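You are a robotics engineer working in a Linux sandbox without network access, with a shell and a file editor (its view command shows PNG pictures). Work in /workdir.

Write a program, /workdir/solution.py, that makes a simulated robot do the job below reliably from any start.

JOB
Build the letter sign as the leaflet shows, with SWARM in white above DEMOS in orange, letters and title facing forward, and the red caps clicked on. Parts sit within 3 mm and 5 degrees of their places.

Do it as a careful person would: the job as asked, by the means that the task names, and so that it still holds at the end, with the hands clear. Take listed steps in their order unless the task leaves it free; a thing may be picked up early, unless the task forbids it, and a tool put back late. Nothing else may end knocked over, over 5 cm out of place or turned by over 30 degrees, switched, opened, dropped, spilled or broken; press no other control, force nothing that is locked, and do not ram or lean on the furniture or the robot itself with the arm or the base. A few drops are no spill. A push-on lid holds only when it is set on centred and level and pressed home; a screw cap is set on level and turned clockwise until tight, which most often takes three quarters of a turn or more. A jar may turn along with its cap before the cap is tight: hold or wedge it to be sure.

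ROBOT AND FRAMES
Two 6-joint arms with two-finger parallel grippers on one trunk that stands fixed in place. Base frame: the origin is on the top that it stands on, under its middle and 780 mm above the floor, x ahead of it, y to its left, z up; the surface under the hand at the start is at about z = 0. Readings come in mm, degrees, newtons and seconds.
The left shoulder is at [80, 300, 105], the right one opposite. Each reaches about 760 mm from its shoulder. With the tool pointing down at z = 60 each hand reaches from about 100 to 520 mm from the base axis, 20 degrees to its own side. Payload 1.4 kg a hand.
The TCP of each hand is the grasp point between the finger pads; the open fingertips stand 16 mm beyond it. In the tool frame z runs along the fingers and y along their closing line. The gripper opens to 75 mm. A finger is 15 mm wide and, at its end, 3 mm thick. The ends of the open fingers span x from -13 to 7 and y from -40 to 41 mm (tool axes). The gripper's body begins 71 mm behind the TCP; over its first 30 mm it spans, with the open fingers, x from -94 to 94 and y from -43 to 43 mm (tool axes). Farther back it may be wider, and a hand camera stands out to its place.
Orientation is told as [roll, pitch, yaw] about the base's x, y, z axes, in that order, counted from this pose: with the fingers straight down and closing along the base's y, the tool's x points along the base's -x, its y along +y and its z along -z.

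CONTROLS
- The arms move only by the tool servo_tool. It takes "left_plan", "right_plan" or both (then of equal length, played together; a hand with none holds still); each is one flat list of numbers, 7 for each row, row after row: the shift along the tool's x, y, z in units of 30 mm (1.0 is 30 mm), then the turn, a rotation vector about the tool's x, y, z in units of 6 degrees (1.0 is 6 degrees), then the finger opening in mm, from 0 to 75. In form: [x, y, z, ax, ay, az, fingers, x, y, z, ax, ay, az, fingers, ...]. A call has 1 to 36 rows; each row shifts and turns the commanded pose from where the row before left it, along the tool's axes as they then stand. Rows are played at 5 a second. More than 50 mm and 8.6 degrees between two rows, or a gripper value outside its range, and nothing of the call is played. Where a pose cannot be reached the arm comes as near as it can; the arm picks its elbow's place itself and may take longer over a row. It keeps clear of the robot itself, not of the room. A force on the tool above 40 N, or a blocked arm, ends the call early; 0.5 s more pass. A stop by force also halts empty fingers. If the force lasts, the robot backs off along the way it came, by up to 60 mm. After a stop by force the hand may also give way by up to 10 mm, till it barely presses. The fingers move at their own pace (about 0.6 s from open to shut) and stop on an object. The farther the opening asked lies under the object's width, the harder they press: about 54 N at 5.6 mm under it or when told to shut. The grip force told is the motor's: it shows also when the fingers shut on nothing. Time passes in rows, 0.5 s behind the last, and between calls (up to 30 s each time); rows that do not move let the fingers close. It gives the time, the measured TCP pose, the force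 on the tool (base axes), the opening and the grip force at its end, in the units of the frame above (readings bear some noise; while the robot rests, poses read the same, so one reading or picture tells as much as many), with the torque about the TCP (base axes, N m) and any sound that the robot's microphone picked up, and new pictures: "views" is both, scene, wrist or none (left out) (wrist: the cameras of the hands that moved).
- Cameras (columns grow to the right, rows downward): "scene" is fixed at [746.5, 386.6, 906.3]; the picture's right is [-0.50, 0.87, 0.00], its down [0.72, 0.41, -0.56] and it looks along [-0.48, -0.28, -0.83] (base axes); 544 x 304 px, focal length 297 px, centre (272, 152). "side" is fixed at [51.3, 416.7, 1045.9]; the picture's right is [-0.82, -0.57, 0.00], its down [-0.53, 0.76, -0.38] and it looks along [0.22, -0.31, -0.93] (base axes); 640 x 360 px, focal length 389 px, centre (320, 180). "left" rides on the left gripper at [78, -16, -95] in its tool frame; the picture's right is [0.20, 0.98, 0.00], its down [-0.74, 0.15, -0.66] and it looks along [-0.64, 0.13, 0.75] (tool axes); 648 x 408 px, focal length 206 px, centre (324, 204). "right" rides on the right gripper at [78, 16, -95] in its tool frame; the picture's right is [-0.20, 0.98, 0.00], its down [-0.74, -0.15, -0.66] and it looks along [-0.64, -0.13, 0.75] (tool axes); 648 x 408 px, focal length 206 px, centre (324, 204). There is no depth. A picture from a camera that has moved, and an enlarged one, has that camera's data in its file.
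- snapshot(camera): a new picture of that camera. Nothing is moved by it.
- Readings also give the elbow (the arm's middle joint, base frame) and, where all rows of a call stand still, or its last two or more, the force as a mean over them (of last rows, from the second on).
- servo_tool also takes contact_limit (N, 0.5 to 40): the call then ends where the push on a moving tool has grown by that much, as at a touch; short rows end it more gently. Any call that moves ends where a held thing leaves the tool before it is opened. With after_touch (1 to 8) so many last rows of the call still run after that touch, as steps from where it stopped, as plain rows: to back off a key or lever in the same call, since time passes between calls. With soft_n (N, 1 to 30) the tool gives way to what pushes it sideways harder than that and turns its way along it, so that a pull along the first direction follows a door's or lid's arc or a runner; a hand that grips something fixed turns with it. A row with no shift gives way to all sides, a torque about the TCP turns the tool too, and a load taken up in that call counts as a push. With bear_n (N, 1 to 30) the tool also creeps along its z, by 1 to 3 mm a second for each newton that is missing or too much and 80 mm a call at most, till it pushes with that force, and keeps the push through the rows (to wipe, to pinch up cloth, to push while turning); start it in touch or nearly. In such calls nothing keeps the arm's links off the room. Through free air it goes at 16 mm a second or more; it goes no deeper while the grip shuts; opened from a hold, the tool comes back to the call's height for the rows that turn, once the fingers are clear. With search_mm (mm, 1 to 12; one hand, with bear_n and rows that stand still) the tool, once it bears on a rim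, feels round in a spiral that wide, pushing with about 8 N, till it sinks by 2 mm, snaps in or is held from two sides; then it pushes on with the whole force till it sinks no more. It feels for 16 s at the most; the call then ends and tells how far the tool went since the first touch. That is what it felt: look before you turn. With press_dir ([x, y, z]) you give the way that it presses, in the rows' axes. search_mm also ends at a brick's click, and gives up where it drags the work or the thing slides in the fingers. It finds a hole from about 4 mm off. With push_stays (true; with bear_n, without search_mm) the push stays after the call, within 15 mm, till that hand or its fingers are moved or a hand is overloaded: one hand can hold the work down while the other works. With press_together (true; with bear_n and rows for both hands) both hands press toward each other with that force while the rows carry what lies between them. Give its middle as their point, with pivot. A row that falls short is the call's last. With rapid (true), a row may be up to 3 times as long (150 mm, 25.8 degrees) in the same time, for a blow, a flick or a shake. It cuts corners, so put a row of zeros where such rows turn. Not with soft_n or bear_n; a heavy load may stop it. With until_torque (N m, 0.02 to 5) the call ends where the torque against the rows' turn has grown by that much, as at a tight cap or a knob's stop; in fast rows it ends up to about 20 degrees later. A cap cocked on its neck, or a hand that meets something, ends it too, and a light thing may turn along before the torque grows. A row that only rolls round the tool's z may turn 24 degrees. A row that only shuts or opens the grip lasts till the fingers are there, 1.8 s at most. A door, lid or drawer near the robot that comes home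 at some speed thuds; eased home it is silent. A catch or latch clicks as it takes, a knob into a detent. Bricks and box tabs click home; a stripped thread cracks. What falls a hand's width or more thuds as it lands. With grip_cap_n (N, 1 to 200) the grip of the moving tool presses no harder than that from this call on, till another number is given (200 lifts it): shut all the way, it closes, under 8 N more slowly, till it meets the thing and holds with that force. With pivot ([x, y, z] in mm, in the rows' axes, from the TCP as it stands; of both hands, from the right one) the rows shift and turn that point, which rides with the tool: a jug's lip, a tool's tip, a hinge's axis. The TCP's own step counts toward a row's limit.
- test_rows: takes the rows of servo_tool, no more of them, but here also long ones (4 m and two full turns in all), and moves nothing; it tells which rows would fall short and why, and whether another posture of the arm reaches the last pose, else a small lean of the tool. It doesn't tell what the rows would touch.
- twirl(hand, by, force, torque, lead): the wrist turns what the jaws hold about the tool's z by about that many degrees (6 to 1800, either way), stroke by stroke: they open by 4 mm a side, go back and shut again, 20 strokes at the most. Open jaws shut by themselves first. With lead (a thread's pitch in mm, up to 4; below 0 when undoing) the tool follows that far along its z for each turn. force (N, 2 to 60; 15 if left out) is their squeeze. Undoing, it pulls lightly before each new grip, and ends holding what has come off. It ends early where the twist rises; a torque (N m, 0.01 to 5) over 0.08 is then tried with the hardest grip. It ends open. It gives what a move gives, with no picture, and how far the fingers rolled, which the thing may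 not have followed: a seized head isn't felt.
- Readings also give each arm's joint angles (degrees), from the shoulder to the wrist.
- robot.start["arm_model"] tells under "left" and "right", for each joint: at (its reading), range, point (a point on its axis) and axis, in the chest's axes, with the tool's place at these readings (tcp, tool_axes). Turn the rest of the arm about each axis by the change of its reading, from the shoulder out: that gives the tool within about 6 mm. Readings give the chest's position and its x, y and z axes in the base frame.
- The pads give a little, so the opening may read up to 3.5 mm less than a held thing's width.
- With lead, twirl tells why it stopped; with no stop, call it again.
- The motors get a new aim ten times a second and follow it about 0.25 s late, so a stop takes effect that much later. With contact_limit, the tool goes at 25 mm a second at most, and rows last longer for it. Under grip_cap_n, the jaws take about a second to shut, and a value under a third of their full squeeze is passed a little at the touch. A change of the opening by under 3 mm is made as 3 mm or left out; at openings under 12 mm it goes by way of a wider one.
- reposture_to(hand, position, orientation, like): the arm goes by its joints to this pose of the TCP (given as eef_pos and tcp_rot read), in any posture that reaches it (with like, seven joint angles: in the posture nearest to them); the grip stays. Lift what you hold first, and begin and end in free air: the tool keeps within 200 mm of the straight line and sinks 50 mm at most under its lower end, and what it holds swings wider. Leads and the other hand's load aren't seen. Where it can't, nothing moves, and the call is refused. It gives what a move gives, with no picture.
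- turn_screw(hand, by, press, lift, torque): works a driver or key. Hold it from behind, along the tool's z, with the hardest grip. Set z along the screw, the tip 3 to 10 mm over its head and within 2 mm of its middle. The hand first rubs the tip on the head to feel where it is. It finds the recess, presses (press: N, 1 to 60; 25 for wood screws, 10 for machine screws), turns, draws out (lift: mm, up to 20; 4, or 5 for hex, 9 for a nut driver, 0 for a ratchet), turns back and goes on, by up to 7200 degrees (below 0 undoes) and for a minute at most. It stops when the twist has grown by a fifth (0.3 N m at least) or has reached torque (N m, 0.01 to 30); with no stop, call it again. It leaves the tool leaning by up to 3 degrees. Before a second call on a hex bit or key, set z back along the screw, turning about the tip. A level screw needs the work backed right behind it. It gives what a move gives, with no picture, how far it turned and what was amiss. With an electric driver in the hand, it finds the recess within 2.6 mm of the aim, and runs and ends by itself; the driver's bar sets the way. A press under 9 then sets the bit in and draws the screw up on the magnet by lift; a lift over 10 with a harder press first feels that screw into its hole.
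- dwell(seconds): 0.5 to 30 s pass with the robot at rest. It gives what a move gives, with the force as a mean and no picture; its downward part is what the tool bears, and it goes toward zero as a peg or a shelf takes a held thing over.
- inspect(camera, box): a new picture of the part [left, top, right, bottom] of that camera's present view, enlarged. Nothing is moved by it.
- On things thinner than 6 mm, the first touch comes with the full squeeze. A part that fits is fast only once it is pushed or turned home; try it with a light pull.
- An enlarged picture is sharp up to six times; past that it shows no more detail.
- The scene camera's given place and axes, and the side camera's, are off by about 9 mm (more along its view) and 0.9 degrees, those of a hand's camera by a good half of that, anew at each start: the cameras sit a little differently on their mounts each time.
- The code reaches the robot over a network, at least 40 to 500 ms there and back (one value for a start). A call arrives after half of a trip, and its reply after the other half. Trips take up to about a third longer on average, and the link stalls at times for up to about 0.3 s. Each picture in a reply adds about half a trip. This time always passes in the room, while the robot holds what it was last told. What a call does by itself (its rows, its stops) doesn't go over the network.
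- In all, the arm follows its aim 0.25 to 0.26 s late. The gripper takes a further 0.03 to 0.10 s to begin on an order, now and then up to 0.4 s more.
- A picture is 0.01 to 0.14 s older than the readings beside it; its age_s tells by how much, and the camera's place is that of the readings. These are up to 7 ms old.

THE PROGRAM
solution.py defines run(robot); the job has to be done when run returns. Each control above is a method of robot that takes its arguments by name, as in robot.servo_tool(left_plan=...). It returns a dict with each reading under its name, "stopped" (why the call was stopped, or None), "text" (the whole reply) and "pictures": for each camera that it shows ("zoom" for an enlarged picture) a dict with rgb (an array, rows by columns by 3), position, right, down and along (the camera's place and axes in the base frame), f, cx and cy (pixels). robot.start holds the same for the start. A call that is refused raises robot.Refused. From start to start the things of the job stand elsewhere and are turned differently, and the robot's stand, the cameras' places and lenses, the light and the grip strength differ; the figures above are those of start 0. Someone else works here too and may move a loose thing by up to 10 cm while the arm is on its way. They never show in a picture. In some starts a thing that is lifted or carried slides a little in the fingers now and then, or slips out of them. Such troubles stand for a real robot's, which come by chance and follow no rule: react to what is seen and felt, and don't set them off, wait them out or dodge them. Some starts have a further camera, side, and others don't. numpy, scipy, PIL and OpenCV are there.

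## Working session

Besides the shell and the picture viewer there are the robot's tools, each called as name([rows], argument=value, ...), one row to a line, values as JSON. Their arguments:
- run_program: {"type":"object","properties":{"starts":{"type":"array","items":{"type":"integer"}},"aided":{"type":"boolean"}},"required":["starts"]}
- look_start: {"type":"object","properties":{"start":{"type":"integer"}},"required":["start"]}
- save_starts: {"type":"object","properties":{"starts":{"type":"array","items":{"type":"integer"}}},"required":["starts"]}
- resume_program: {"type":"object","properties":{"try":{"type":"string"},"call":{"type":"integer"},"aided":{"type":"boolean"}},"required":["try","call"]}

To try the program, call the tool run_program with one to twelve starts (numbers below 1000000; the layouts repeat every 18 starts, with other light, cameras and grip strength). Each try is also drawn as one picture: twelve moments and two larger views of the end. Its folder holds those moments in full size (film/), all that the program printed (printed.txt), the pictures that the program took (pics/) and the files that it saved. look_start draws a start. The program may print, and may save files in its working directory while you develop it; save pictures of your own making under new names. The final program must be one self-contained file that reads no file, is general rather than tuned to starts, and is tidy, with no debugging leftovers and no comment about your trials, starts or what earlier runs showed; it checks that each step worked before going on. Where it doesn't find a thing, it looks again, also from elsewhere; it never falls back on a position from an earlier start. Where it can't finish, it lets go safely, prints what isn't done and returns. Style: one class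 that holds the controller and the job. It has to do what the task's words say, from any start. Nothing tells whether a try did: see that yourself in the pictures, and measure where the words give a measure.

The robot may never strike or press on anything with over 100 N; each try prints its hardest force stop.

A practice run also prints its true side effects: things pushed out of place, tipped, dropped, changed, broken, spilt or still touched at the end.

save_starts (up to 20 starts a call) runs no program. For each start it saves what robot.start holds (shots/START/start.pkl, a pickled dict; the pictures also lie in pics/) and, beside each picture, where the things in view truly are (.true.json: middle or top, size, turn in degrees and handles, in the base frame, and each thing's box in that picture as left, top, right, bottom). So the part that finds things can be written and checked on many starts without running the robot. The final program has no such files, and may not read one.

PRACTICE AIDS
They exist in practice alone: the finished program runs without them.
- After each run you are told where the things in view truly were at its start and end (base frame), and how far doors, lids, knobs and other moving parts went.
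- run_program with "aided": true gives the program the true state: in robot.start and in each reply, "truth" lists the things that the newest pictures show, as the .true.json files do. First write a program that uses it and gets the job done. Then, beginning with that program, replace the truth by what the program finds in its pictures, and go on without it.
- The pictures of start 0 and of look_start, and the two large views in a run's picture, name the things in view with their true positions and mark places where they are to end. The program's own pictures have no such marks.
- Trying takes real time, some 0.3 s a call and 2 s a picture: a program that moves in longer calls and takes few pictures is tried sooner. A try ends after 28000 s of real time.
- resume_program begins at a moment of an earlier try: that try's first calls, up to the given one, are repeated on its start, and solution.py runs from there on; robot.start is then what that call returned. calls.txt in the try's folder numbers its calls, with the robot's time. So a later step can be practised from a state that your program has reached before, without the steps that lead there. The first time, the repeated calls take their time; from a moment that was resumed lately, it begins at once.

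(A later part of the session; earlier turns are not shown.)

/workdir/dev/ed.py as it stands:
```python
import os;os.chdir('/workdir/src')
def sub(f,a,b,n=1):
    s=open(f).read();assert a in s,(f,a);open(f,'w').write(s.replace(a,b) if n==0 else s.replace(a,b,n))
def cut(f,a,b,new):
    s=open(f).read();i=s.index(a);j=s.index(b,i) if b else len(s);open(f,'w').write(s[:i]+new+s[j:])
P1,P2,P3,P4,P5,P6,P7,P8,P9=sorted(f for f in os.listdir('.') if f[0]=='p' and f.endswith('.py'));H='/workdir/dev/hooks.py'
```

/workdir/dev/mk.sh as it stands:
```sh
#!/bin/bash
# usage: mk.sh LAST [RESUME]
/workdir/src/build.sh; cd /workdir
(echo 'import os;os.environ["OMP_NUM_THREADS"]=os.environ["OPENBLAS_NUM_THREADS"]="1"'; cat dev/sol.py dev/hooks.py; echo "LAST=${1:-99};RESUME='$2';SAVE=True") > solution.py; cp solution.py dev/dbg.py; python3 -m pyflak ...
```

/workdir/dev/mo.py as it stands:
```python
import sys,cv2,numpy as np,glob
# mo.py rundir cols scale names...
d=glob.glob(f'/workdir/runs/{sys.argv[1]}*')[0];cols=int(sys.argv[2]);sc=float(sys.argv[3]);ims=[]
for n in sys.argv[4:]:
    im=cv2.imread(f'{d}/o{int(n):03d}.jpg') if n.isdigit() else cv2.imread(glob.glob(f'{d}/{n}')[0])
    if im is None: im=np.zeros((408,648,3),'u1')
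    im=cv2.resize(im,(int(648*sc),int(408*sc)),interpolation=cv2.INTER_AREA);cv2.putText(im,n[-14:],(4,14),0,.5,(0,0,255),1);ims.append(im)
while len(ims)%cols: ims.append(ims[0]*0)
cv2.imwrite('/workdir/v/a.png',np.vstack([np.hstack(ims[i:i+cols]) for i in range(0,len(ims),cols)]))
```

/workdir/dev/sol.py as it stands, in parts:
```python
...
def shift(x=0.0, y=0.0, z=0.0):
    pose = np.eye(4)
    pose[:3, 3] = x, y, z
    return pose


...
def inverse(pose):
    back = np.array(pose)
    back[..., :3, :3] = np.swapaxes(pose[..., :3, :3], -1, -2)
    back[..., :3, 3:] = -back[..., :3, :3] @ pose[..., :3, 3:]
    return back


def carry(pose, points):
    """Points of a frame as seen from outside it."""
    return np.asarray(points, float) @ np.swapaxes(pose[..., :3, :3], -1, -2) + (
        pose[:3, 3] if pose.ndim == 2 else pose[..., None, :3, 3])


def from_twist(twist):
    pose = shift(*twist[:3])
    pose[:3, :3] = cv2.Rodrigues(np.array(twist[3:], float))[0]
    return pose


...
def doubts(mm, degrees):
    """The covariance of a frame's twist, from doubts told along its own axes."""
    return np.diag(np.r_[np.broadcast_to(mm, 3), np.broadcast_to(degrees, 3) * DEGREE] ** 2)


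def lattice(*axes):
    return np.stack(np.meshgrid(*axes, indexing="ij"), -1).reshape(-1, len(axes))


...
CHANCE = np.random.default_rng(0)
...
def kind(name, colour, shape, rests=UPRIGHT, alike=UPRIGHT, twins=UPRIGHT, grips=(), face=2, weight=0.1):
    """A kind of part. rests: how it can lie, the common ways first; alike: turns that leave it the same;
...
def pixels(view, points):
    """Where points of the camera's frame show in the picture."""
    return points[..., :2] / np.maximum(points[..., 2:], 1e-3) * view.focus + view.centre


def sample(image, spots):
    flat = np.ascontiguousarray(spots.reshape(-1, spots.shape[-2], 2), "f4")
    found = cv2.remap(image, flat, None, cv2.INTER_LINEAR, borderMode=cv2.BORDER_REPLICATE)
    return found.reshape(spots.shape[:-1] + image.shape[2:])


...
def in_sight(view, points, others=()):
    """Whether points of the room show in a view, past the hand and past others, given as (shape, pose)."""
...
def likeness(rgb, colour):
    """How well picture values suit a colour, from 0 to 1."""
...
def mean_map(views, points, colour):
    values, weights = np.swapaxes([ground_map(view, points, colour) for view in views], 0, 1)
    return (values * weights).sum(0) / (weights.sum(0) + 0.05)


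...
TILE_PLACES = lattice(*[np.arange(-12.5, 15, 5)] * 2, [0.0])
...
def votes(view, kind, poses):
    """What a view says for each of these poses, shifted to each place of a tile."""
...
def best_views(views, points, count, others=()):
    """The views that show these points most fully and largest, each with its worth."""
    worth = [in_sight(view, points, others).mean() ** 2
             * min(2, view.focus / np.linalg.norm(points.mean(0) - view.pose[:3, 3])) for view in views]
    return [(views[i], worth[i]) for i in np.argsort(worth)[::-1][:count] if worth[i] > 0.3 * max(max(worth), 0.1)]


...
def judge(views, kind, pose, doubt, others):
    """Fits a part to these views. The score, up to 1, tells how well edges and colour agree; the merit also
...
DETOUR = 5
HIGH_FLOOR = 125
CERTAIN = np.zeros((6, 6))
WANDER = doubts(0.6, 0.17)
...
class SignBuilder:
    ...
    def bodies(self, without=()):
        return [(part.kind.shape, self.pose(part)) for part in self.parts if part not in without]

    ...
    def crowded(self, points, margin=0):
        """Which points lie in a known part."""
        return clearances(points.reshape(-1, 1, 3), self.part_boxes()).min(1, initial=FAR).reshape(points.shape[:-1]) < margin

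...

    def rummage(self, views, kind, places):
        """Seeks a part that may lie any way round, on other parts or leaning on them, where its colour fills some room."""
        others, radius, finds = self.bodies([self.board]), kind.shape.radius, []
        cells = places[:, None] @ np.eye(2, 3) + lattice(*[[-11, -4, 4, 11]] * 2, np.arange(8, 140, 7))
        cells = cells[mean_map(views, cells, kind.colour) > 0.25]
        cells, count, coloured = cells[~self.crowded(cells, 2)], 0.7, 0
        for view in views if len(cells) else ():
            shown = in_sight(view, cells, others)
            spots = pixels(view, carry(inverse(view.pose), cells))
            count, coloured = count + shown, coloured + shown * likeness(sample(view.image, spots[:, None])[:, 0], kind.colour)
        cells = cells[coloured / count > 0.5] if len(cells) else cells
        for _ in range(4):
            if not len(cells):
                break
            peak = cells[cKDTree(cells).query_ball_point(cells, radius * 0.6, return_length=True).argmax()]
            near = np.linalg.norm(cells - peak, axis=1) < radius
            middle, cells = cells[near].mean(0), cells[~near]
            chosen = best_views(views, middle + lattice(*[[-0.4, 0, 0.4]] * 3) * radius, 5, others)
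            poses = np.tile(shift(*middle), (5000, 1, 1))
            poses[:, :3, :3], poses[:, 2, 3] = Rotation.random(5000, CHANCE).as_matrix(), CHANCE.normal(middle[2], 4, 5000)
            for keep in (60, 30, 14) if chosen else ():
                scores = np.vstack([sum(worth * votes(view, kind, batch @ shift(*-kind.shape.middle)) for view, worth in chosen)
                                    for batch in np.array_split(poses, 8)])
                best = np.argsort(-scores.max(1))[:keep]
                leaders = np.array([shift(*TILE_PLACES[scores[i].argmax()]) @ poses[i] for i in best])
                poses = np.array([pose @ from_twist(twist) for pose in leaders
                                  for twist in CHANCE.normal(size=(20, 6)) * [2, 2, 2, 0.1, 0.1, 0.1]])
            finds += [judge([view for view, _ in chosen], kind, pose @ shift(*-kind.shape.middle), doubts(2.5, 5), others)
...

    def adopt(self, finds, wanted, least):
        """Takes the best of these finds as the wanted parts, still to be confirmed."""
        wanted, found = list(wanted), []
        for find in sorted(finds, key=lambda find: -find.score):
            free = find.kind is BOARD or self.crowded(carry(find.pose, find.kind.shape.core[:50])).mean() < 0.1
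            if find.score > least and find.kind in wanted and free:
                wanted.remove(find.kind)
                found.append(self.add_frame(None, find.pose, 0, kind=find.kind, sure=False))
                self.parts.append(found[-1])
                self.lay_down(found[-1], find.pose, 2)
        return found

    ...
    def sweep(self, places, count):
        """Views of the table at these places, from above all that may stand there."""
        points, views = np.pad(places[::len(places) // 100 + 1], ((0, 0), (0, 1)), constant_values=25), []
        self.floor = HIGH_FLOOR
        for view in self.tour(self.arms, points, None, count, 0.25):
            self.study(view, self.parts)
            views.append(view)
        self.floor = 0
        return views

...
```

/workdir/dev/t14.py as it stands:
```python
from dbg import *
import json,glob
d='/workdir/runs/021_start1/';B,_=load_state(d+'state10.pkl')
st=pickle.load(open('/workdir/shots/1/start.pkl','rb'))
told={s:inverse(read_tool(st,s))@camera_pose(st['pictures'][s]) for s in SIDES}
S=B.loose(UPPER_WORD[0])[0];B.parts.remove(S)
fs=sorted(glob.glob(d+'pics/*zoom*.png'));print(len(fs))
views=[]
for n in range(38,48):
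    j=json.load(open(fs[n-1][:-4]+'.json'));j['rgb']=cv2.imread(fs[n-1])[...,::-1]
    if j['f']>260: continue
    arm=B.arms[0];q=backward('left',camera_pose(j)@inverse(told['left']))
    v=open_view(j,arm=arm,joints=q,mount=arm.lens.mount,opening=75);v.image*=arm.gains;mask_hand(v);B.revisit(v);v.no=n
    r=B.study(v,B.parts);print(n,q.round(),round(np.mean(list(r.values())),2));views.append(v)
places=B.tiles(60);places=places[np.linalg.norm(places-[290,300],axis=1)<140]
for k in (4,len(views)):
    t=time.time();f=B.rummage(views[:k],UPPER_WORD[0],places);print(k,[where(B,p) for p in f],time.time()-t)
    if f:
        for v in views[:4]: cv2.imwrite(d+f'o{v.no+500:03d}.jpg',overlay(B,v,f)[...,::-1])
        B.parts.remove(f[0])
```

```bash
cd /workdir/dev; cat > /tmp/e.py <<'E'
from ed import *
cut(P6,"        cells = cells[mean_map(views, cells, kind.colour) > 0.25]","            chosen = best_views(views, middle",'''        cells = cells[mean_map(views, cells, kind.colour) > 0.25]
        cells, count, coloured = cells[~self.crowded(cells, 2)], 0.7, 0
        if not len(cells):
            return []
        for view in views:
            rgb = sample(view.image, pixels(view, carry(inverse(view.pose), cells))[:, None])[:, 0]
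            shown = in_sight(view, cells, others)
            count, coloured = count + shown, coloured + shown * likeness(rgb, kind.colour) * (1 - likeness(rgb, "wood"))
        cells = cells[coloured / count > 0.5]
        for _ in range(4):
            if not len(cells):
                break
            peak = cells[cKDTree(cells).query_ball_point(cells, radius * 0.6, return_length=True).argmax()]
            near = np.linalg.norm(cells - peak, axis=1) < radius
            middle, cells = cells[near].mean(0), cells[~near]
''')
sub(P6,"        self.floor = HIGH_FLOOR\n        for view","        self.floor = SIGN_HEIGHT\n        for view")
sub(P5,"HIGH_FLOOR = 125\n","PARTS_HEIGHT, SIGN_HEIGHT = 125, 140\n")
sub(P6,"HIGH_FLOOR","PARTS_HEIGHT")
E
cp /tmp/e.py e_.py; python3 e_.py; ./mk.sh 99; sed -i 's/for k in (4,len(views)):/for a,k in ((0,2),(0,4),(4,9),(0,9)):/; s/views\[:k\],UPPER/views[a:k],UPPER/; s/for v in views\[:4\]/for v in views[a:k]/' t14.py; sed -i 's/^S=B.loose/J=[];import dbg;j0=dbg.judge\ndef jj(*a):\n    J.append(j0(*a));return J[-1]\ndbg.judge=jj\nS=B.loose/; s/    if f:/    print(" ",[f"{x.score:.2f}\/{x.merit:.0f}@{carry(x.pose,x.kind.shape.middle).round()}" for x in sorted(J,key=lambda x:-x.score)[:4]]);J.clear()\n    if f:/' t14.py; python3 t14.py | tail -8
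```

```text
2 ['wS@[334 304 123] yaw-86 tilt141'] 1.668727159500122
  ['0.61/45@[334. 304. 123.]', '0.61/45@[334. 303. 122.]', '0.56/43@[334. 302. 123.]', '0.55/43@[333. 288. 115.]']
4 ['wS@[299 167 129] yaw-92 tilt119'] 1.6189980506896973
  ['0.59/31@[299. 167. 129.]', '0.54/27@[321. 159. 117.]', '0.53/28@[318. 139. 119.]', '0.51/29@[316. 165. 120.]']
9 ['wS@[270 301  50] yaw-70 tilt92'] 2.922717809677124
  ['0.36/-30@[270. 301.  50.]', '0.36/-32@[270. 301.  50.]', '0.34/-47@[270. 301.  50.]', '0.33/-58@[271. 301.  50.]']
9 [] 3.641932487487793
  ['0.25/-85@[257. 430.  53.]', '0.24/-111@[257. 428.  52.]', '0.24/-110@[259. 436.  44.]', '0.24/-114@[257. 427.  52.]']
```

```bash
cd /workdir/dev; python3 mo.py 021_start1 2 0.8 543 544 545 547
```

```text
(no output)
```

View /workdir/v/a.png

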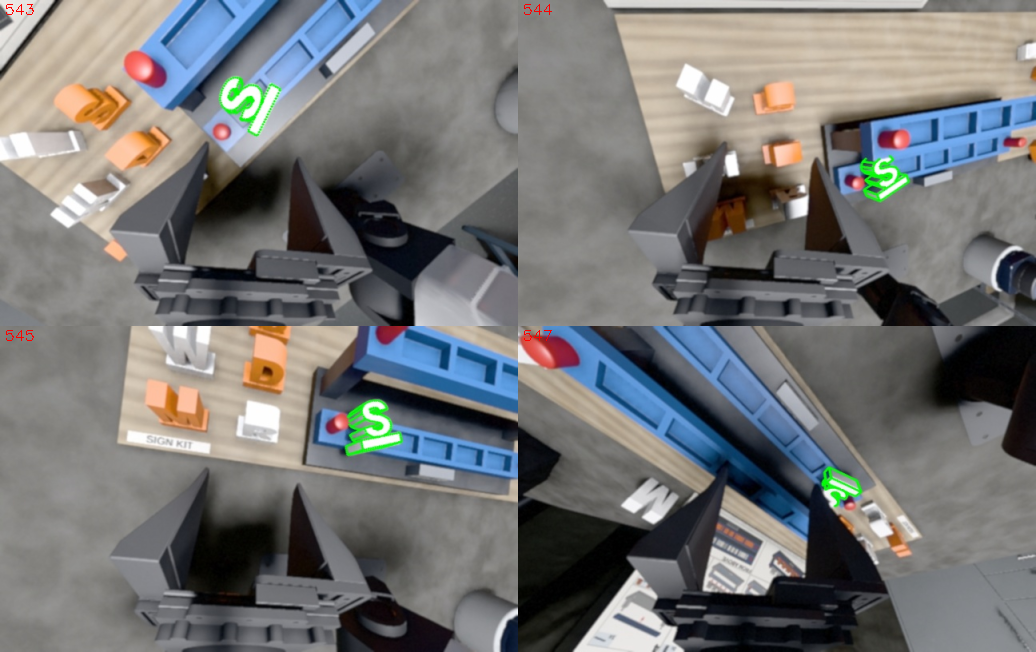

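```bash
cd /workdir/dev; cat > e_.py <<'E'
from ed import *
cut(P6,"    def rummage(self","    def adopt(",'''    def carve(self, views, colour, cells):
        """Those of the cells that have this colour in most of the views that show them."""
        others, count, coloured = self.bodies([self.board]), 0.7, 0
        for view in views:
            rgb = sample(view.image, pixels(view, carry(inverse(view.pose), cells))[:, None])[:, 0]
            shown = in_sight(view, cells, others)
            count, coloured = count + shown, coloured + shown * likeness(rgb, colour) * (1 - likeness(rgb, "wood"))
        return cells[coloured / count > 0.5]

    def tumble(self, views, kind, middle):
        """Fits of a part that lies any way round, with its middle near this place."""
        others = self.bodies([self.board])
        views = best_views(views, middle + lattice(*[[-0.4, 0, 0.4]] * 3) * kind.shape.radius, 5, others)
        poses = np.tile(shift(*middle), (5000, 1, 1))
        poses[:, :3, :3], poses[:, 2, 3] = Rotation.random(5000, CHANCE).as_matrix(), CHANCE.normal(middle[2], 4, 5000)
        if not views:
            return []
        for keep in (60, 30, 14):
            scores = np.vstack([sum(worth * votes(view, kind, batch @ shift(*-kind.shape.middle)) for view, worth in views)
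                                for batch in np.array_split(poses, 8)])
            leaders = [shift(*TILE_PLACES[scores[i].argmax()]) @ poses[i] for i in np.argsort(-scores.max(1))[:keep]]
            poses = np.array([pose @ from_twist(twist) for pose in leaders
                              for twist in CHANCE.normal(size=(20, 6)) * [2, 2, 2, 0.1, 0.1, 0.1]])
        return [judge([view for view, _ in views], kind, pose @ shift(*-kind.shape.middle), doubts(2.5, 5), others)
                for pose in leaders]

    def rummage(self, views, kind, places):
        """Seeks a part that may lie on other parts or lean on them, where its colour fills some room."""
        cells = places[:, None] @ np.eye(2, 3) + lattice(*[[-11, -4, 4, 11]] * 2, np.arange(8, 140, 7))
        cells = cells[mean_map(views, cells, kind.colour) > 0.25]
        cells, radius = cells[~self.crowded(cells, 2)], kind.shape.radius
        for _ in range(3):
            if not len(cells) or not len(cells := self.carve(views, kind.colour, cells)):
                break
            peak = cells[cKDTree(cells).query_ball_point(cells, radius * 0.6, return_length=True).argmax()]
            near = np.linalg.norm(cells - peak, axis=1) < radius
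            views = views + self.sweep(cells[near], 3)
            lump, cells = self.carve(views, kind.colour, cells[near]), cells[~near]
            if len(lump) > radius / 4 and (found := self.adopt(self.tumble(views, kind, lump.mean(0)), [kind], 0.25)):
                return found
        return []

''')
sub(P6,'''points, views = np.pad(places[::len(places) // 100 + 1], ((0, 0), (0, 1)), constant_values=25), []''','''points, views = np.pad(places[::len(places) // 100 + 1], ((0, 0), (0, 3 - places.shape[1])), constant_values=25), []''')
sub(P6,'''"""Views of the table at these places, from above all that may stand there."""''','''"""Views of these points, or of these places on the table, from above all that may stand there."""''')
E
python3 e_.py; ./mk.sh 99; sed -i 's/^S=B.loose/B.sweep=lambda *a:[]\nS=B.loose/' t14.py; python3 t14.py | tail -8
```

```text
2 ['wS@[334 304 123] yaw-86 tilt141'] 0.501211404800415
  ['0.61/45@[334. 304. 123.]', '0.61/45@[334. 303. 122.]', '0.56/43@[334. 302. 123.]', '0.55/43@[333. 288. 115.]']
4 ['wS@[312 298 122] yaw-94 tilt29'] 0.6136252880096436
  ['0.38/-7@[312. 298. 122.]', '0.37/-10@[334. 303. 124.]', '0.36/-13@[334. 303. 124.]', '0.35/-16@[340. 292. 120.]']
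9 ['wS@[270 301  50] yaw-70 tilt93'] 1.2450954914093018
  ['0.37/-23@[270. 301.  50.]', '0.37/-24@[270. 301.  50.]', '0.37/-25@[270. 301.  50.]', '0.37/-26@[270. 301.  50.]']
9 [] 3.3262486457824707
  ['0.24/-97@[257. 430.  52.]', '0.24/-98@[257. 430.  52.]', '0.24/-124@[253. 414.  39.]', '0.23/-102@[258. 436.  49.]']
```

run_program(starts=[0,5,6,10,11,12,13,17], aided=true)

```text
start 0: the program ran to its end; ended at 276 s after 180 calls; force stops 0; side effects: none; picture: runs/022_start0/film.png
truly, at the start (base frame, mm): sign base middle [281.0, 132.0, 28.0], turned -90.0 degrees; title block middle [247.0, -113.0, 20.0], turned -90.0 degrees; letter rail middle [394.0, 132.0, 14.0], turned -90.0 degrees; letter rail middle [463.0, 132.0, 14.0], turned -90.0 degrees; square riser middle [457.0, -118.0, 55.0], turned -90.0 degrees; square riser middle [457.0, -193.0, 55.0], turned -90.0 degrees; sign letter s middle [168.0, -85.0, 12.0], turned -111.0 degrees; sign letter w middle [317.0, 462.0, 32.0], turned -90.0 degrees; sign letter a middle [407.0, -166.0, 32.0], turned -72.0 degrees; sign letter r middle [230.0, 396.0, 32.0], turned -128.0 degrees; sign letter m middle [382.0, 462.0, 32.0], turned -90.0 degrees; sign letter d middle [297.0, 370.0, 32.0], turned -94.0 degrees; sign letter e middle [214.0, -208.0, 32.0], turned -26.0 degrees; sign letter m middle [251.0, 472.0, 32.0], turned 56.0 degrees; sign letter o middle [322.0, -154.0, 32.0], turned -113.0 degrees; sign letter s middle [408.0, 364.0, 32.0], turned -4.0 degrees
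truly, at the end (base frame, mm): sign base middle [281.0, 132.0, 28.0], turned -90.0 degrees; title block middle [231.0, 132.0, 26.0], turned -90.0 degrees; letter rail middle [394.0, 132.0, 14.0], turned -90.0 degrees; letter rail middle [463.0, 132.0, 14.0], turned -90.0 degrees; square riser middle [457.0, -118.0, 55.0], turned -90.0 degrees; square riser middle [457.0, -193.0, 55.0], turned -90.0 degrees; sign letter s middle [168.0, -85.0, 12.0], turned -111.0 degrees; sign letter w middle [317.0, 462.0, 32.0], turned -90.0 degrees; sign letter a middle [407.0, -166.0, 32.0], turned -72.0 degrees; sign letter r middle [230.0, 396.0, 32.0], turned -128.0 degrees; sign letter m middle [382.0, 462.0, 32.0], turned -90.0 degrees; sign letter d middle [297.0, 370.0, 32.0], turned -94.0 degrees; sign letter e middle [214.0, -208.0, 32.0], turned -26.0 degrees; sign letter m middle [251.0, 472.0, 32.0], turned 56.0 degrees; sign letter o middle [322.0, -154.0, 32.0], turned -113.0 degrees; sign letter s middle [408.0, 364.0, 32.0], turned -4.0 degrees
the title slipped out of the fingers
 SHRT_MAX && dst.rows < SHRT_MAX && src.cols < SHRT_MAX && src.rows <

start 5: the program ran to its end; ended at 1083 s after 802 calls; force stops 0; side effects: none; picture: runs/022_start5/film.png
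truly, at the start (base frame, mm): sign base middle [221.0, 152.0, 28.0], turned -97.0 degrees; title block middle [190.0, -133.0, 20.0], turned -27.0 degrees; letter rail middle [339.0, 131.0, 14.0], turned -90.0 degrees; letter rail middle [408.0, 131.0, 14.0], turned -90.0 degrees; square riser middle [401.0, -119.0, 55.0], turned -90.0 degrees; square riser middle [400.0, -194.0, 55.0], turned -90.0 degrees; sign letter s middle [335.0, -176.0, 32.0], turned -99.0 degrees; sign letter w middle [265.0, 462.0, 32.0], turned -90.0 degrees; sign letter a middle [321.0, -89.0, 32.0], turned -23.0 degrees; sign letter r middle [199.0, 377.0, 32.0], turned -90.0 degrees; sign letter m middle [330.0, 462.0, 32.0], turned -90.0 degrees; sign letter d middle [146.0, 413.0, 30.0], turned -123.0 degrees; sign letter e middle [196.0, -76.0, 32.0], turned 9.0 degrees; sign letter m middle [278.0, 391.0, 32.0], turned -98.0 degrees; sign letter o middle [260.0, -198.0, 32.0], turned -90.0 degrees; sign letter s middle [352.0, 348.0, 32.0], turned -29.0 degrees
truly, at the end (base frame, mm): sign base middle [222.0, 152.0, 28.0], turned -97.0 degrees; title block middle [172.0, 158.0, 26.0], turned -97.0 degrees; letter rail middle [260.0, 147.0, 90.0], turned -97.0 degrees; letter rail middle [204.0, 154.0, 30.0], turned -97.0 degrees; square riser middle [240.0, -13.0, 61.0], turned -97.0 degrees; square riser middle [280.0, 307.0, 61.0], turned -97.0 degrees; sign letter s middle [275.0, 262.0, 116.0], turned -97.0 degrees; sign letter w middle [267.0, 205.0, 116.0], turned 83.0 degrees; sign letter a middle [260.0, 147.0, 116.0], turned -97.0 degrees; sign letter r middle [253.0, 89.0, 116.0], turned -97.0 degrees; sign letter m middle [246.0, 32.0, 116.0], turned 83.0 degrees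; sign letter d middle [218.0, 269.0, 56.0], turned -96.0 degrees; sign letter e middle [211.0, 212.0, 56.0], turned -97.0 degrees; sign letter m middle [204.0, 154.0, 56.0], turned 83.0 degrees; sign letter o middle [197.0, 96.0, 56.0], turned -97.0 degrees; sign letter s middle [190.0, 39.0, 56.0], turned -97.0 degrees
no clear way was found
The sign is built.

start 6: the program ran to its end; ended at 962 s after 741 calls; force stops 0; side effects: none; picture: runs/022_start6/film.png
truly, at the start (base frame, mm): sign base middle [226.0, 9.0, 27.0], turned 95.0 degrees; title block middle [217.0, -259.0, 20.0], turned -16.0 degrees; letter rail middle [394.0, -18.0, 14.0], turned -90.0 degrees; letter rail middle [463.0, -18.0, 14.0], turned -90.0 degrees; square riser middle [457.0, -268.0, 55.0], turned -90.0 degrees; square riser middle [457.0, -343.0, 55.0], turned -90.0 degrees; sign letter s middle [312.0, -263.0, 32.0], turned -90.0 degrees; sign letter w middle [334.0, 306.0, 32.0], turned 75.0 degrees; sign letter a middle [371.0, -307.0, 32.0], turned -169.0 degrees; sign letter r middle [236.0, 252.0, 32.0], turned -28.0 degrees; sign letter m middle [382.0, 312.0, 32.0], turned -90.0 degrees; sign letter d middle [298.0, 231.0, 32.0], turned -86.0 degrees; sign letter e middle [203.0, -334.0, 30.0], turned -44.0 degrees; sign letter m middle [228.0, 315.0, 32.0], turned 77.0 degrees; sign letter o middle [284.0, -349.0, 32.0], turned -159.0 degrees; sign letter s middle [367.0, 211.0, 32.0], turned -34.0 degrees
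truly, at the end (base frame, mm): sign base middle [225.0, 9.0, 27.0], turned 95.0 degrees; title block middle [275.0, 13.0, 27.0], turned 95.0 degrees; letter rail middle [184.0, 5.0, 87.0], turned -85.0 degrees; letter rail middle [244.0, 10.0, 30.0], turned -85.0 degrees; square riser middle [200.0, -155.0, 58.0], turned -175.0 degrees; square riser middle [172.0, 166.0, 57.0], turned 5.0 degrees; sign letter s middle [193.0, -111.0, 113.0], turned 95.0 degrees; sign letter w middle [188.0, -53.0, 113.0], turned 95.0 degrees; sign letter a middle [183.0, 5.0, 113.0], turned -85.0 degrees; sign letter r middle [178.0, 63.0, 112.0], turned 95.0 degrees; sign letter m middle [172.0, 121.0, 112.0], turned -85.0 degrees; sign letter d middle [252.0, -105.0, 56.0], turned 95.0 degrees; sign letter e middle [247.0, -48.0, 56.0], turned 95.0 degrees; sign letter m middle [242.0, 10.0, 55.0], turned 95.0 degrees; sign letter o middle [237.0, 67.0, 55.0], turned -85.0 degrees; sign letter s middle [232.0, 126.0, 55.0], turned 95.0 degrees
the white W has slid in the fingers
The sign is built.

start 10: the program ran to its end; ended at 1076 s after 729 calls; force stops 0; side effects: none; picture: runs/022_start10/film.png
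truly, at the start (base frame, mm): sign base middle [281.0, -18.0, 28.0], turned -90.0 degrees; title block middle [247.0, -263.0, 20.0], turned -90.0 degrees; letter rail middle [394.0, -18.0, 14.0], turned -90.0 degrees; letter rail middle [463.0, -18.0, 14.0], turned -90.0 degrees; square riser middle [457.0, -268.0, 55.0], turned -90.0 degrees; square riser middle [457.0, -343.0, 55.0], turned -90.0 degrees; sign letter s middle [330.0, -246.0, 32.0], turned 56.0 degrees; sign letter w middle [325.0, 245.0, 32.0], turned -78.0 degrees; sign letter a middle [396.0, -286.0, 32.0], turned 7.0 degrees; sign letter r middle [259.0, 245.0, 32.0], turned -131.0 degrees; sign letter m middle [382.0, 312.0, 32.0], turned -90.0 degrees; sign letter d middle [324.0, 193.0, 32.0], turned 179.0 degrees; sign letter e middle [201.0, -341.0, 30.0], turned -43.0 degrees; sign letter m middle [298.0, 311.0, 32.0], turned 133.0 degrees; sign letter o middle [317.0, -348.0, 32.0], turned -90.0 degrees; sign letter s middle [406.0, 247.0, 32.0], turned -87.0 degrees
truly, at the end (base frame, mm): sign base middle [281.0, -18.0, 28.0], turned -90.0 degrees; title block middle [231.0, -19.0, 26.0], turned -90.0 degrees; letter rail middle [319.0, -19.0, 90.0], turned -90.0 degrees; letter rail middle [264.0, -19.0, 30.0], turned -90.0 degrees; square riser middle [319.0, -179.0, 61.0], turned -90.0 degrees; square riser middle [319.0, 143.0, 61.0], turned 0.0 degrees; sign letter s middle [319.0, 98.0, 116.0], turned -90.0 degrees; sign letter w middle [319.0, 39.0, 116.0], turned -90.0 degrees; sign letter a middle [319.0, -18.0, 116.0], turned 90.0 degrees; sign letter r middle [320.0, -77.0, 116.0], turned -90.0 degrees; sign letter m middle [319.0, -134.0, 116.0], turned -89.0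 degrees; sign letter d middle [263.0, 98.0, 56.0], turned -90.0 degrees; sign letter e middle [263.0, 40.0, 56.0], turned -90.0 degrees; sign letter m middle [263.0, -18.0, 56.0], turned 90.0 degrees; sign letter o middle [263.0, -77.0, 56.0], turned -90.0 degrees; sign letter s middle [263.0, -134.0, 56.0], turned -90.0 degrees
The sign is built.

start 11: the program ran to its end; ended at 357 s after 227 calls; force stops 0; side effects: sign title is still touched; picture: runs/022_start11/film.png
truly, at the start (base frame, mm): sign base middle [231.0, 32.0, 28.0], turned -90.0 degrees; title block middle [142.0, -260.0, 7.0], turned 91.0 degrees; letter rail middle [344.0, 32.0, 14.0], turned -90.0 degrees; letter rail middle [413.0, 32.0, 14.0], turned -90.0 degrees; square riser middle [407.0, -218.0, 55.0], turned -90.0 degrees; square riser middle [407.0, -293.0, 55.0], turned -90.0 degrees; sign letter s middle [280.0, -241.0, 32.0], turned -135.0 degrees; sign letter w middle [267.0, 362.0, 32.0], turned -90.0 degrees; sign letter a middle [332.0, -218.0, 32.0], turned -90.0 degrees; sign letter r middle [188.0, 292.0, 32.0], turned -1.0 degrees; sign letter m middle [332.0, 362.0, 32.0], turned -90.0 degrees; sign letter d middle [384.0, 299.0, 32.0], turned -117.0 degrees; sign letter e middle [199.0, -226.0, 32.0], turned -88.0 degrees; sign letter m middle [202.0, 362.0, 32.0], turned -90.0 degrees; sign letter o middle [342.0, -299.0, 32.0], turned -124.0 degrees; sign letter s middle [283.0, 271.0, 32.0], turned -147.0 degrees
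truly, at the end (base frame, mm): sign base middle [231.0, 32.0, 28.0], turned -90.0 degrees; title block middle [226.0, -248.0, 27.0], turned 162.0 degrees; letter rail middle [344.0, 32.0, 14.0], turned -90.0 degrees; letter rail middle [413.0, 32.0, 14.0], turned -90.0 degrees; square riser middle [407.0, -218.0, 55.0], turned -90.0 degrees; square riser middle [407.0, -293.0, 55.0], turned -90.0 degrees; sign letter s middle [111.0, -133.0, 26.0], turned 0.0 degrees; sign letter w middle [267.0, 362.0, 32.0], turned -90.0 degrees; sign letter a middle [332.0, -218.0, 32.0], turned -90.0 degrees; sign letter r middle [188.0, 292.0, 32.0], turned -1.0 degrees; sign letter m middle [332.0, 362.0, 32.0], turned -90.0 degrees; sign letter d middle [384.0, 299.0, 32.0], turned -117.0 degrees; sign letter e middle [110.0, 79.0, 26.0], turned -15.0 degrees; sign letter m middle [202.0, 362.0, 32.0], turned -90.0 degrees; sign letter o middle [342.0, -299.0, 32.0], turned -124.0 degrees; sign letter s middle [283.0, 271.0, 32.0], turned -147.0 degrees
no grasp on the title leads to its seat
no grasp on the title leads to its seat
no grasp on the title leads to its seat
no grasp on the title leads to its seat
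no grasp on the title leads to its seat
no grasp on the title leads to its seat

start 12: the program ran to its end; ended at 601 s after 411 calls; force stops 0; side effects: sign cap is still touched; picture: runs/022_start12/film.png
truly, at the start (base frame, mm): sign base middle [281.0, -18.0, 28.0], turned -90.0 degrees; title block middle [229.0, -256.0, 20.0], turned -123.0 degrees; letter rail middle [394.0, -18.0, 14.0], turned -90.0 degrees; letter rail middle [457.0, -26.0, 14.0], turned 87.0 degrees; square riser middle [457.0, -268.0, 55.0], turned -90.0 degrees; square riser middle [457.0, -343.0, 55.0], turned -90.0 degrees; sign letter s middle [375.0, -335.0, 32.0], turned 89.0 degrees; sign letter w middle [317.0, 312.0, 32.0], turned -90.0 degrees; sign letter a middle [419.0, -289.0, 32.0], turned 90.0 degrees; sign letter r middle [167.0, 302.0, 12.0], turned -91.0 degrees; sign letter m middle [387.0, 238.0, 32.0], turned -8.0 degrees; sign letter d middle [317.0, 227.0, 32.0], turned -90.0 degrees; sign letter e middle [322.0, -244.0, 32.0], turned -18.0 degrees; sign letter m middle [252.0, 312.0, 32.0], turned -90.0 degrees; sign letter o middle [222.0, -345.0, 32.0], turned -156.0 degrees; sign letter s middle [277.0, 210.0, 32.0], turned -88.0 degrees
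truly, at the end (base frame, mm): sign base middle [281.0, -18.0, 28.0], turned -90.0 degrees; title block middle [231.0, -18.0, 26.0], turned -90.0 degrees; letter rail middle [319.0, -18.0, 90.0], turned -90.0 degrees; letter rail middle [263.0, -18.0, 30.0], turned 90.0 degrees; square riser middle [319.0, -179.0, 61.0], turned 0.0 degrees; square riser middle [319.0, 143.0, 61.0], turned 0.0 degrees; sign letter s middle [375.0, -335.0, 32.0], turned 89.0 degrees; sign letter w middle [317.0, 312.0, 32.0], turned -90.0 degrees; sign letter a middle [419.0, -289.0, 32.0], turned 90.0 degrees; sign letter r middle [167.0, 302.0, 12.0], turned -91.0 degrees; sign letter m middle [387.0, 238.0, 32.0], turned -8.0 degrees; sign letter d middle [317.0, 227.0, 32.0], turned -90.0 degrees; sign letter e middle [322.0, -244.0, 32.0], turned -18.0 degrees; sign letter m middle [252.0, 312.0, 32.0], turned -90.0 degrees; sign letter o middle [222.0, -345.0, 32.0], turned -156.0 degrees; sign letter s middle [277.0, 210.0, 32.0], turned -88.0 degrees
the cap slipped out of the fingers
something is under the cap
there is no place to put the cap
there is no place to put the cap
there is no place to put the cap
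there is no place to put the cap

start 13: the program ran to its end; ended at 1239 s after 762 calls; force stops 0; side effects: none; picture: runs/022_start13/film.png
truly, at the start (base frame, mm): sign base middle [281.0, -18.0, 28.0], turned -90.0 degrees; title block middle [314.0, -245.0, 20.0], turned -130.0 degrees; letter rail middle [394.0, -18.0, 14.0], turned -90.0 degrees; letter rail middle [463.0, -18.0, 14.0], turned -90.0 degrees; square riser middle [457.0, -268.0, 55.0], turned -90.0 degrees; square riser middle [457.0, -343.0, 55.0], turned -90.0 degrees; sign letter s middle [316.0, -317.0, 32.0], turned 93.0 degrees; sign letter w middle [464.0, 202.0, 32.0], turned 74.0 degrees; sign letter a middle [382.0, -268.0, 32.0], turned -90.0 degrees; sign letter r middle [215.0, 222.0, 32.0], turned 114.0 degrees; sign letter m middle [382.0, 312.0, 32.0], turned -90.0 degrees; sign letter d middle [317.0, 227.0, 32.0], turned -90.0 degrees; sign letter e middle [377.0, -350.0, 32.0], turned 122.0 degrees; sign letter m middle [292.0, 306.0, 32.0], turned -93.0 degrees; sign letter o middle [168.0, -266.0, 12.0], turned 98.0 degrees; sign letter s middle [380.0, 245.0, 32.0], turned 6.0 degrees
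truly, at the end (base frame, mm): sign base middle [281.0, -18.0, 28.0], turned -90.0 degrees; title block middle [232.0, -18.0, 26.0], turned -90.0 degrees; letter rail middle [320.0, -17.0, 90.0], turned -90.0 degrees; letter rail middle [263.0, -17.0, 30.0], turned -90.0 degrees; square riser middle [319.0, 144.0, 61.0], turned 0.0 degrees; square riser middle [320.0, -178.0, 61.0], turned -180.0 degrees; sign letter s middle [319.0, 99.0, 116.0], turned -90.0 degrees; sign letter w middle [319.0, 41.0, 116.0], turned 90.0 degrees; sign letter a middle [319.0, -17.0, 116.0], turned -90.0 degrees; sign letter r middle [320.0, -75.0, 116.0], turned -90.0 degrees; sign letter m middle [320.0, -133.0, 116.0], turned -90.0 degrees; sign letter d middle [263.0, 99.0, 56.0], turned -90.0 degrees; sign letter e middle [263.0, 40.0, 56.0], turned -90.0 degrees; sign letter m middle [263.0, -17.0, 56.0], turned -90.0 degrees; sign letter o middle [263.0, -75.0, 56.0], turned -90.0 degrees; sign letter s middle [263.0, -133.0, 56.0], turned -90.0 degrees
the fingers met something beside the orange O
the arm fell short of its goal
no clear way was found
The sign is built.

start 17: the program ran to its end; ended at 440 s after 227 calls; force stops 0; side effects: none; picture: runs/022_start17/film.png
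truly, at the start (base frame, mm): sign base middle [281.0, 32.0, 28.0], turned -90.0 degrees; title block middle [243.0, -238.0, 20.0], turned -39.0 degrees; letter rail middle [394.0, 32.0, 14.0], turned -90.0 degrees; letter rail middle [463.0, 32.0, 14.0], turned -90.0 degrees; square riser middle [457.0, -218.0, 55.0], turned -90.0 degrees; square riser middle [457.0, -293.0, 55.0], turned -90.0 degrees; sign letter s middle [338.0, -216.0, 32.0], turned 176.0 degrees; sign letter w middle [317.0, 362.0, 32.0], turned -90.0 degrees; sign letter a middle [433.0, -177.0, 32.0], turned -2.0 degrees; sign letter r middle [254.0, 253.0, 32.0], turned -6.0 degrees; sign letter m middle [382.0, 362.0, 32.0], turned -90.0 degrees; sign letter d middle [317.0, 277.0, 32.0], turned -90.0 degrees; sign letter e middle [252.0, -303.0, 32.0], turned -90.0 degrees; sign letter m middle [202.0, 361.0, 30.0], turned 13.0 degrees; sign letter o middle [317.0, -298.0, 32.0], turned -90.0 degrees; sign letter s middle [382.0, 277.0, 32.0], turned -90.0 degrees
truly, at the end (base frame, mm): sign base middle [281.0, 32.0, 28.0], turned -90.0 degrees; title block middle [243.0, -238.0, 20.0], turned -39.0 degrees; letter rail middle [394.0, 32.0, 14.0], turned -90.0 degrees; letter rail middle [144.0, -15.0, 8.0], turned -89.0 degrees; square riser middle [457.0, -217.0, 55.0], turned -90.0 degrees; square riser middle [457.0, -293.0, 55.0], turned -90.0 degrees; sign letter s middle [338.0, -216.0, 32.0], turned 176.0 degrees; sign letter w middle [317.0, 362.0, 32.0], turned -90.0 degrees; sign letter a middle [433.0, -177.0, 32.0], turned -2.0 degrees; sign letter r middle [254.0, 253.0, 32.0], turned -6.0 degrees; sign letter m middle [382.0, 362.0, 32.0], turned -90.0 degrees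; sign letter d middle [317.0, 277.0, 32.0], turned -90.0 degrees; sign letter e middle [252.0, -303.0, 32.0], turned -90.0 degrees; sign letter m middle [202.0, 361.0, 30.0], turned 12.0 degrees; sign letter o middle [317.0, -298.0, 32.0], turned -90.0 degrees; sign letter s middle [382.0, 277.0, 32.0], turned -90.0 degrees
the title is not where it was
no grasp on the title leads to its seat
no grasp on the title leads to its seat
no grasp on the title leads to its seat
no grasp on the title leads to its seat
no grasp on the title leads to its seat
```

```bash
cd /workdir; cp -r src src_022; tail -32 runs/022_start0/log.txt | cut -c1-190; echo; grep -n "FOUND\|IDENT title\|GRASP\|PLACE\|PRINT\|SEARCH\|see#.*title" runs/022_start17/log.txt | cut -c1-190 | head -40
```

```text
    step()
    ~~~~^^
  File "solution.py", line 1932, in advance
    self.search(kind, near)
    ~~~~~~~~~~~^^^^^^^^^^^^
  File "solution.py", line 2030, in <lambda>
    f=getattr(SignBuilder,name);setattr(SignBuilder,name,lambda B,*a,**k:h(B,lambda:f(B,*a,**k),*a,**k))
                                                                         ~^^^^^^^^^^^^^^^^^^^^^^^^^^^^^
  File "solution.py", line 2063, in _
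    def _(B,f,kind,near=None): LOG('SEARCH',kind.name,near);f()
                                                            ~^^
  File "solution.py", line 2030, in <lambda>
    f=getattr(SignBuilder,name);setattr(SignBuilder,name,lambda B,*a,**k:h(B,lambda:f(B,*a,**k),*a,**k))
                                                                                    ~^^^^^^^^^^
  File "solution.py", line 1298, in search
    found = self.seek(views, self.missing(kind.colour), places, rests, least) if rests else self.rummage(views, kind, places)
                                                                                            ~~~~~~~~~~~~^^^^^^^^^^^^^^^^^^^^^
  File "solution.py", line 1118, in rummage
    if not len(cells) or not len(cells := self.carve(views, kind.colour, cells)):
                                          ~~~~~~~~~~^^^^^^^^^^^^^^^^^^^^^^^^^^^
  File "solution.py", line 1090, in carve
    rgb = sample(view.image, pixels(view, carry(inverse(view.pose), cells))[:, None])[:, 0]
          ~~~~~~^^^^^^^^^^^^^^^^^^^^^^^^^^^^^^^^^^^^^^^^^^^^^^^^^^^^^^^^^^^^^^^^^^^^^
  File "solution.py", line 498, in sample
    found = cv2.remap(image, flat, None, cv2.INTER_LINEAR, borderMode=cv2.BORDER_REPLICATE)
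cv2.error: OpenCV(4.12.0) /io/opencv/modules/imgproc/src/imgwarp.cpp:1713: error: (-215:Assertion failed) dst.cols < SHRT_MAX && dst.rows < SHRT_MAX && src.cols < SHRT_MAX && src.rows < SHRT


[180 276s] PRINT  SHRT_MAX && dst.rows < SHRT_MAX && src.cols < SHRT_MAX && src.rows < SHRT_MAX in function 'remap'


[180 276s] END cpu 50

26:[40 77s] FOUND 21 missing [] cpu 32
50:[121 227s] IDENT title@[520  47  19] yaw-78 tilt38 -> DROPPED [22, 46, 63] title -56/0.22 title -295/0.30
63:[121 227s] SEARCH riser [524.06  95.9   13.15]
71:[136 261s] IDENT title@[500  29  14] yaw-88 tilt21 -> title@[497  30  11] yaw91 tilt31 [87, 89] title 4/0.36 title -26/0.35
76:[143 280s] GRASP title rail@[477  19  14] yaw89 tilt0 right cost 14.3 w38.0 lean 12 at [-47.   0.  20.]
78:[145 287s]  see#94 f206 rail 0.59 d [-2.9  1.2 -0.4 -0.1  0.1  0.1] tool [ 0.5 -0.1 -0.3 -0.  -0.1  0.3] rail51 board84 base39 cap12 wR36 cap52 title28 riser52
79:[146 287s]  see#95 f206 rail 0.59 d [ 0.1 -0.  -0.1 -0.   0.   0. ] tool [ 0.2 -0.  -0.  -0.  -0.   0. ] rail51 board57 base39 cap22 wR36 cap61 title15 riser53
82:[148 290s]  see#96 f206 rail 0.58 d [-0.2  0.3  0.2  0.   0.1  0. ] tool [-0.  -0.2  0.4  0.  -0.1  0.1] rail51 board81 base38 cap16 wR38 title32 riser34
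85:[150 292s]  see#97 f206 rail 0.59 d [ 0.1  0.1 -0.  -0.   0.   0. ] tool [ 0.1 -0.   0.1 -0.  -0.   0. ] rail52 board67 base36 cap22 wR35 title30 riser33
91:[155 302s] PLACE stage [155. -25.   0.] tilt 0 lean 12
93:[157 306s]  see#98 f206 rail -1.00 d [ 0.  0. -0.  0. -0.  0.] tool [ 1.  -0.7 -0.1 -0.1  0.1  0.1] rail47 board64 base40 title21 riser2
94:[158 306s]  see#99 f206 rail 0.53 d [ 0.3  0.  -0.6  0.1 -0.   0. ] tool [ 0.1 -0.2 -0.  -0.   0.  -0. ] rail47 board64 base40 title17
99:[164 317s] GRASP title title@[497  29   8] yaw90 tilt28 left cost 10.9 w58 lean 16 at [-0. -3. 32.]
102:[167 327s]  see#100 f206 title 0.28 d [ 0.   4.7  3.2 -0.2 -0.6  1. ] tool [ 0.1  0.1  0.7 -0.   0.2 -0. ] rail78 board97 cap78 riser31
103:[168 327s]  see#101 f536 title 0.22 d [ 0.  0.  0.  0.  0. -0.] tool [ 0. -0.  0. -0. -0.  0.] rail85 riser27
104:[168 327s] PRINT Trying again: the title is not where it was
108:[177 344s] IDENT title@[491  29   8] yaw91 tilt28 -> DROPPED [103, 105, 107] title -174/0.09 title -272/0.11
109:[177 344s] SEARCH title [497.86  29.5   -4.69]
116:[191 370s] IDENT title@[519  66  11] yaw88 tilt108 -> title@[520  64  11] yaw87 tilt81 [113, 115] title 2/0.41 title -0/0.40 title -164/0.39
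117:[191 370s] PRINT Trying again: no grasp on the title leads to its seat
120:[197 382s] IDENT title@[519  64  13] yaw86 tilt78 -> title@[519  65  13] yaw86 tilt78 [117, 119] title 28/0.54 title 26/0.53 title -133/0.47
121:[197 382s] PRINT Trying again: no grasp on the title leads to its seat
124:[203 393s] IDENT title@[519  66  13] yaw88 tilt77 -> title@[519  66  13] yaw-92 tilt102 [121, 123] title 7/0.43 title 3/0.41 title -184/0.34
125:[203 393s] PRINT Trying again: no grasp on the title leads to its seat
128:[209 404s] IDENT title@[518  66  13] yaw-92 tilt96 -> title@[519  65  12] yaw-92 tilt103 [125, 127] title 11/0.44 title -9/0.36 title -183/0.34
129:[209 404s] PRINT Trying again: no grasp on the title leads to its seat
132:[215 415s] IDENT title@[519  65  12] yaw-93 tilt102 -> title@[519  66  13] yaw-92 tilt101 [129, 131] title 5/0.42 title 2/0.41 title -175/0.35
133:[215 415s] PRINT Trying again: no grasp on the title leads to its seat
136:[221 427s] IDENT title@[519  66  12] yaw-91 tilt97 -> title@[518  65  14] yaw88 tilt79 [133, 135] title -22/0.31 title -24/0.30 title -184/0.34
137:[221 427s] PRINT Trying again: no grasp on the title leads to its seat
140:[227 438s] IDENT title@[518  65  13] yaw87 tilt77 -> title@[519  65  12] yaw-92 tilt102 [137, 139] title 17/0.48 title 17/0.48 title -178/0.35
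141:[227 438s] PRINT Trying again: no grasp on the title leads to its seat
```

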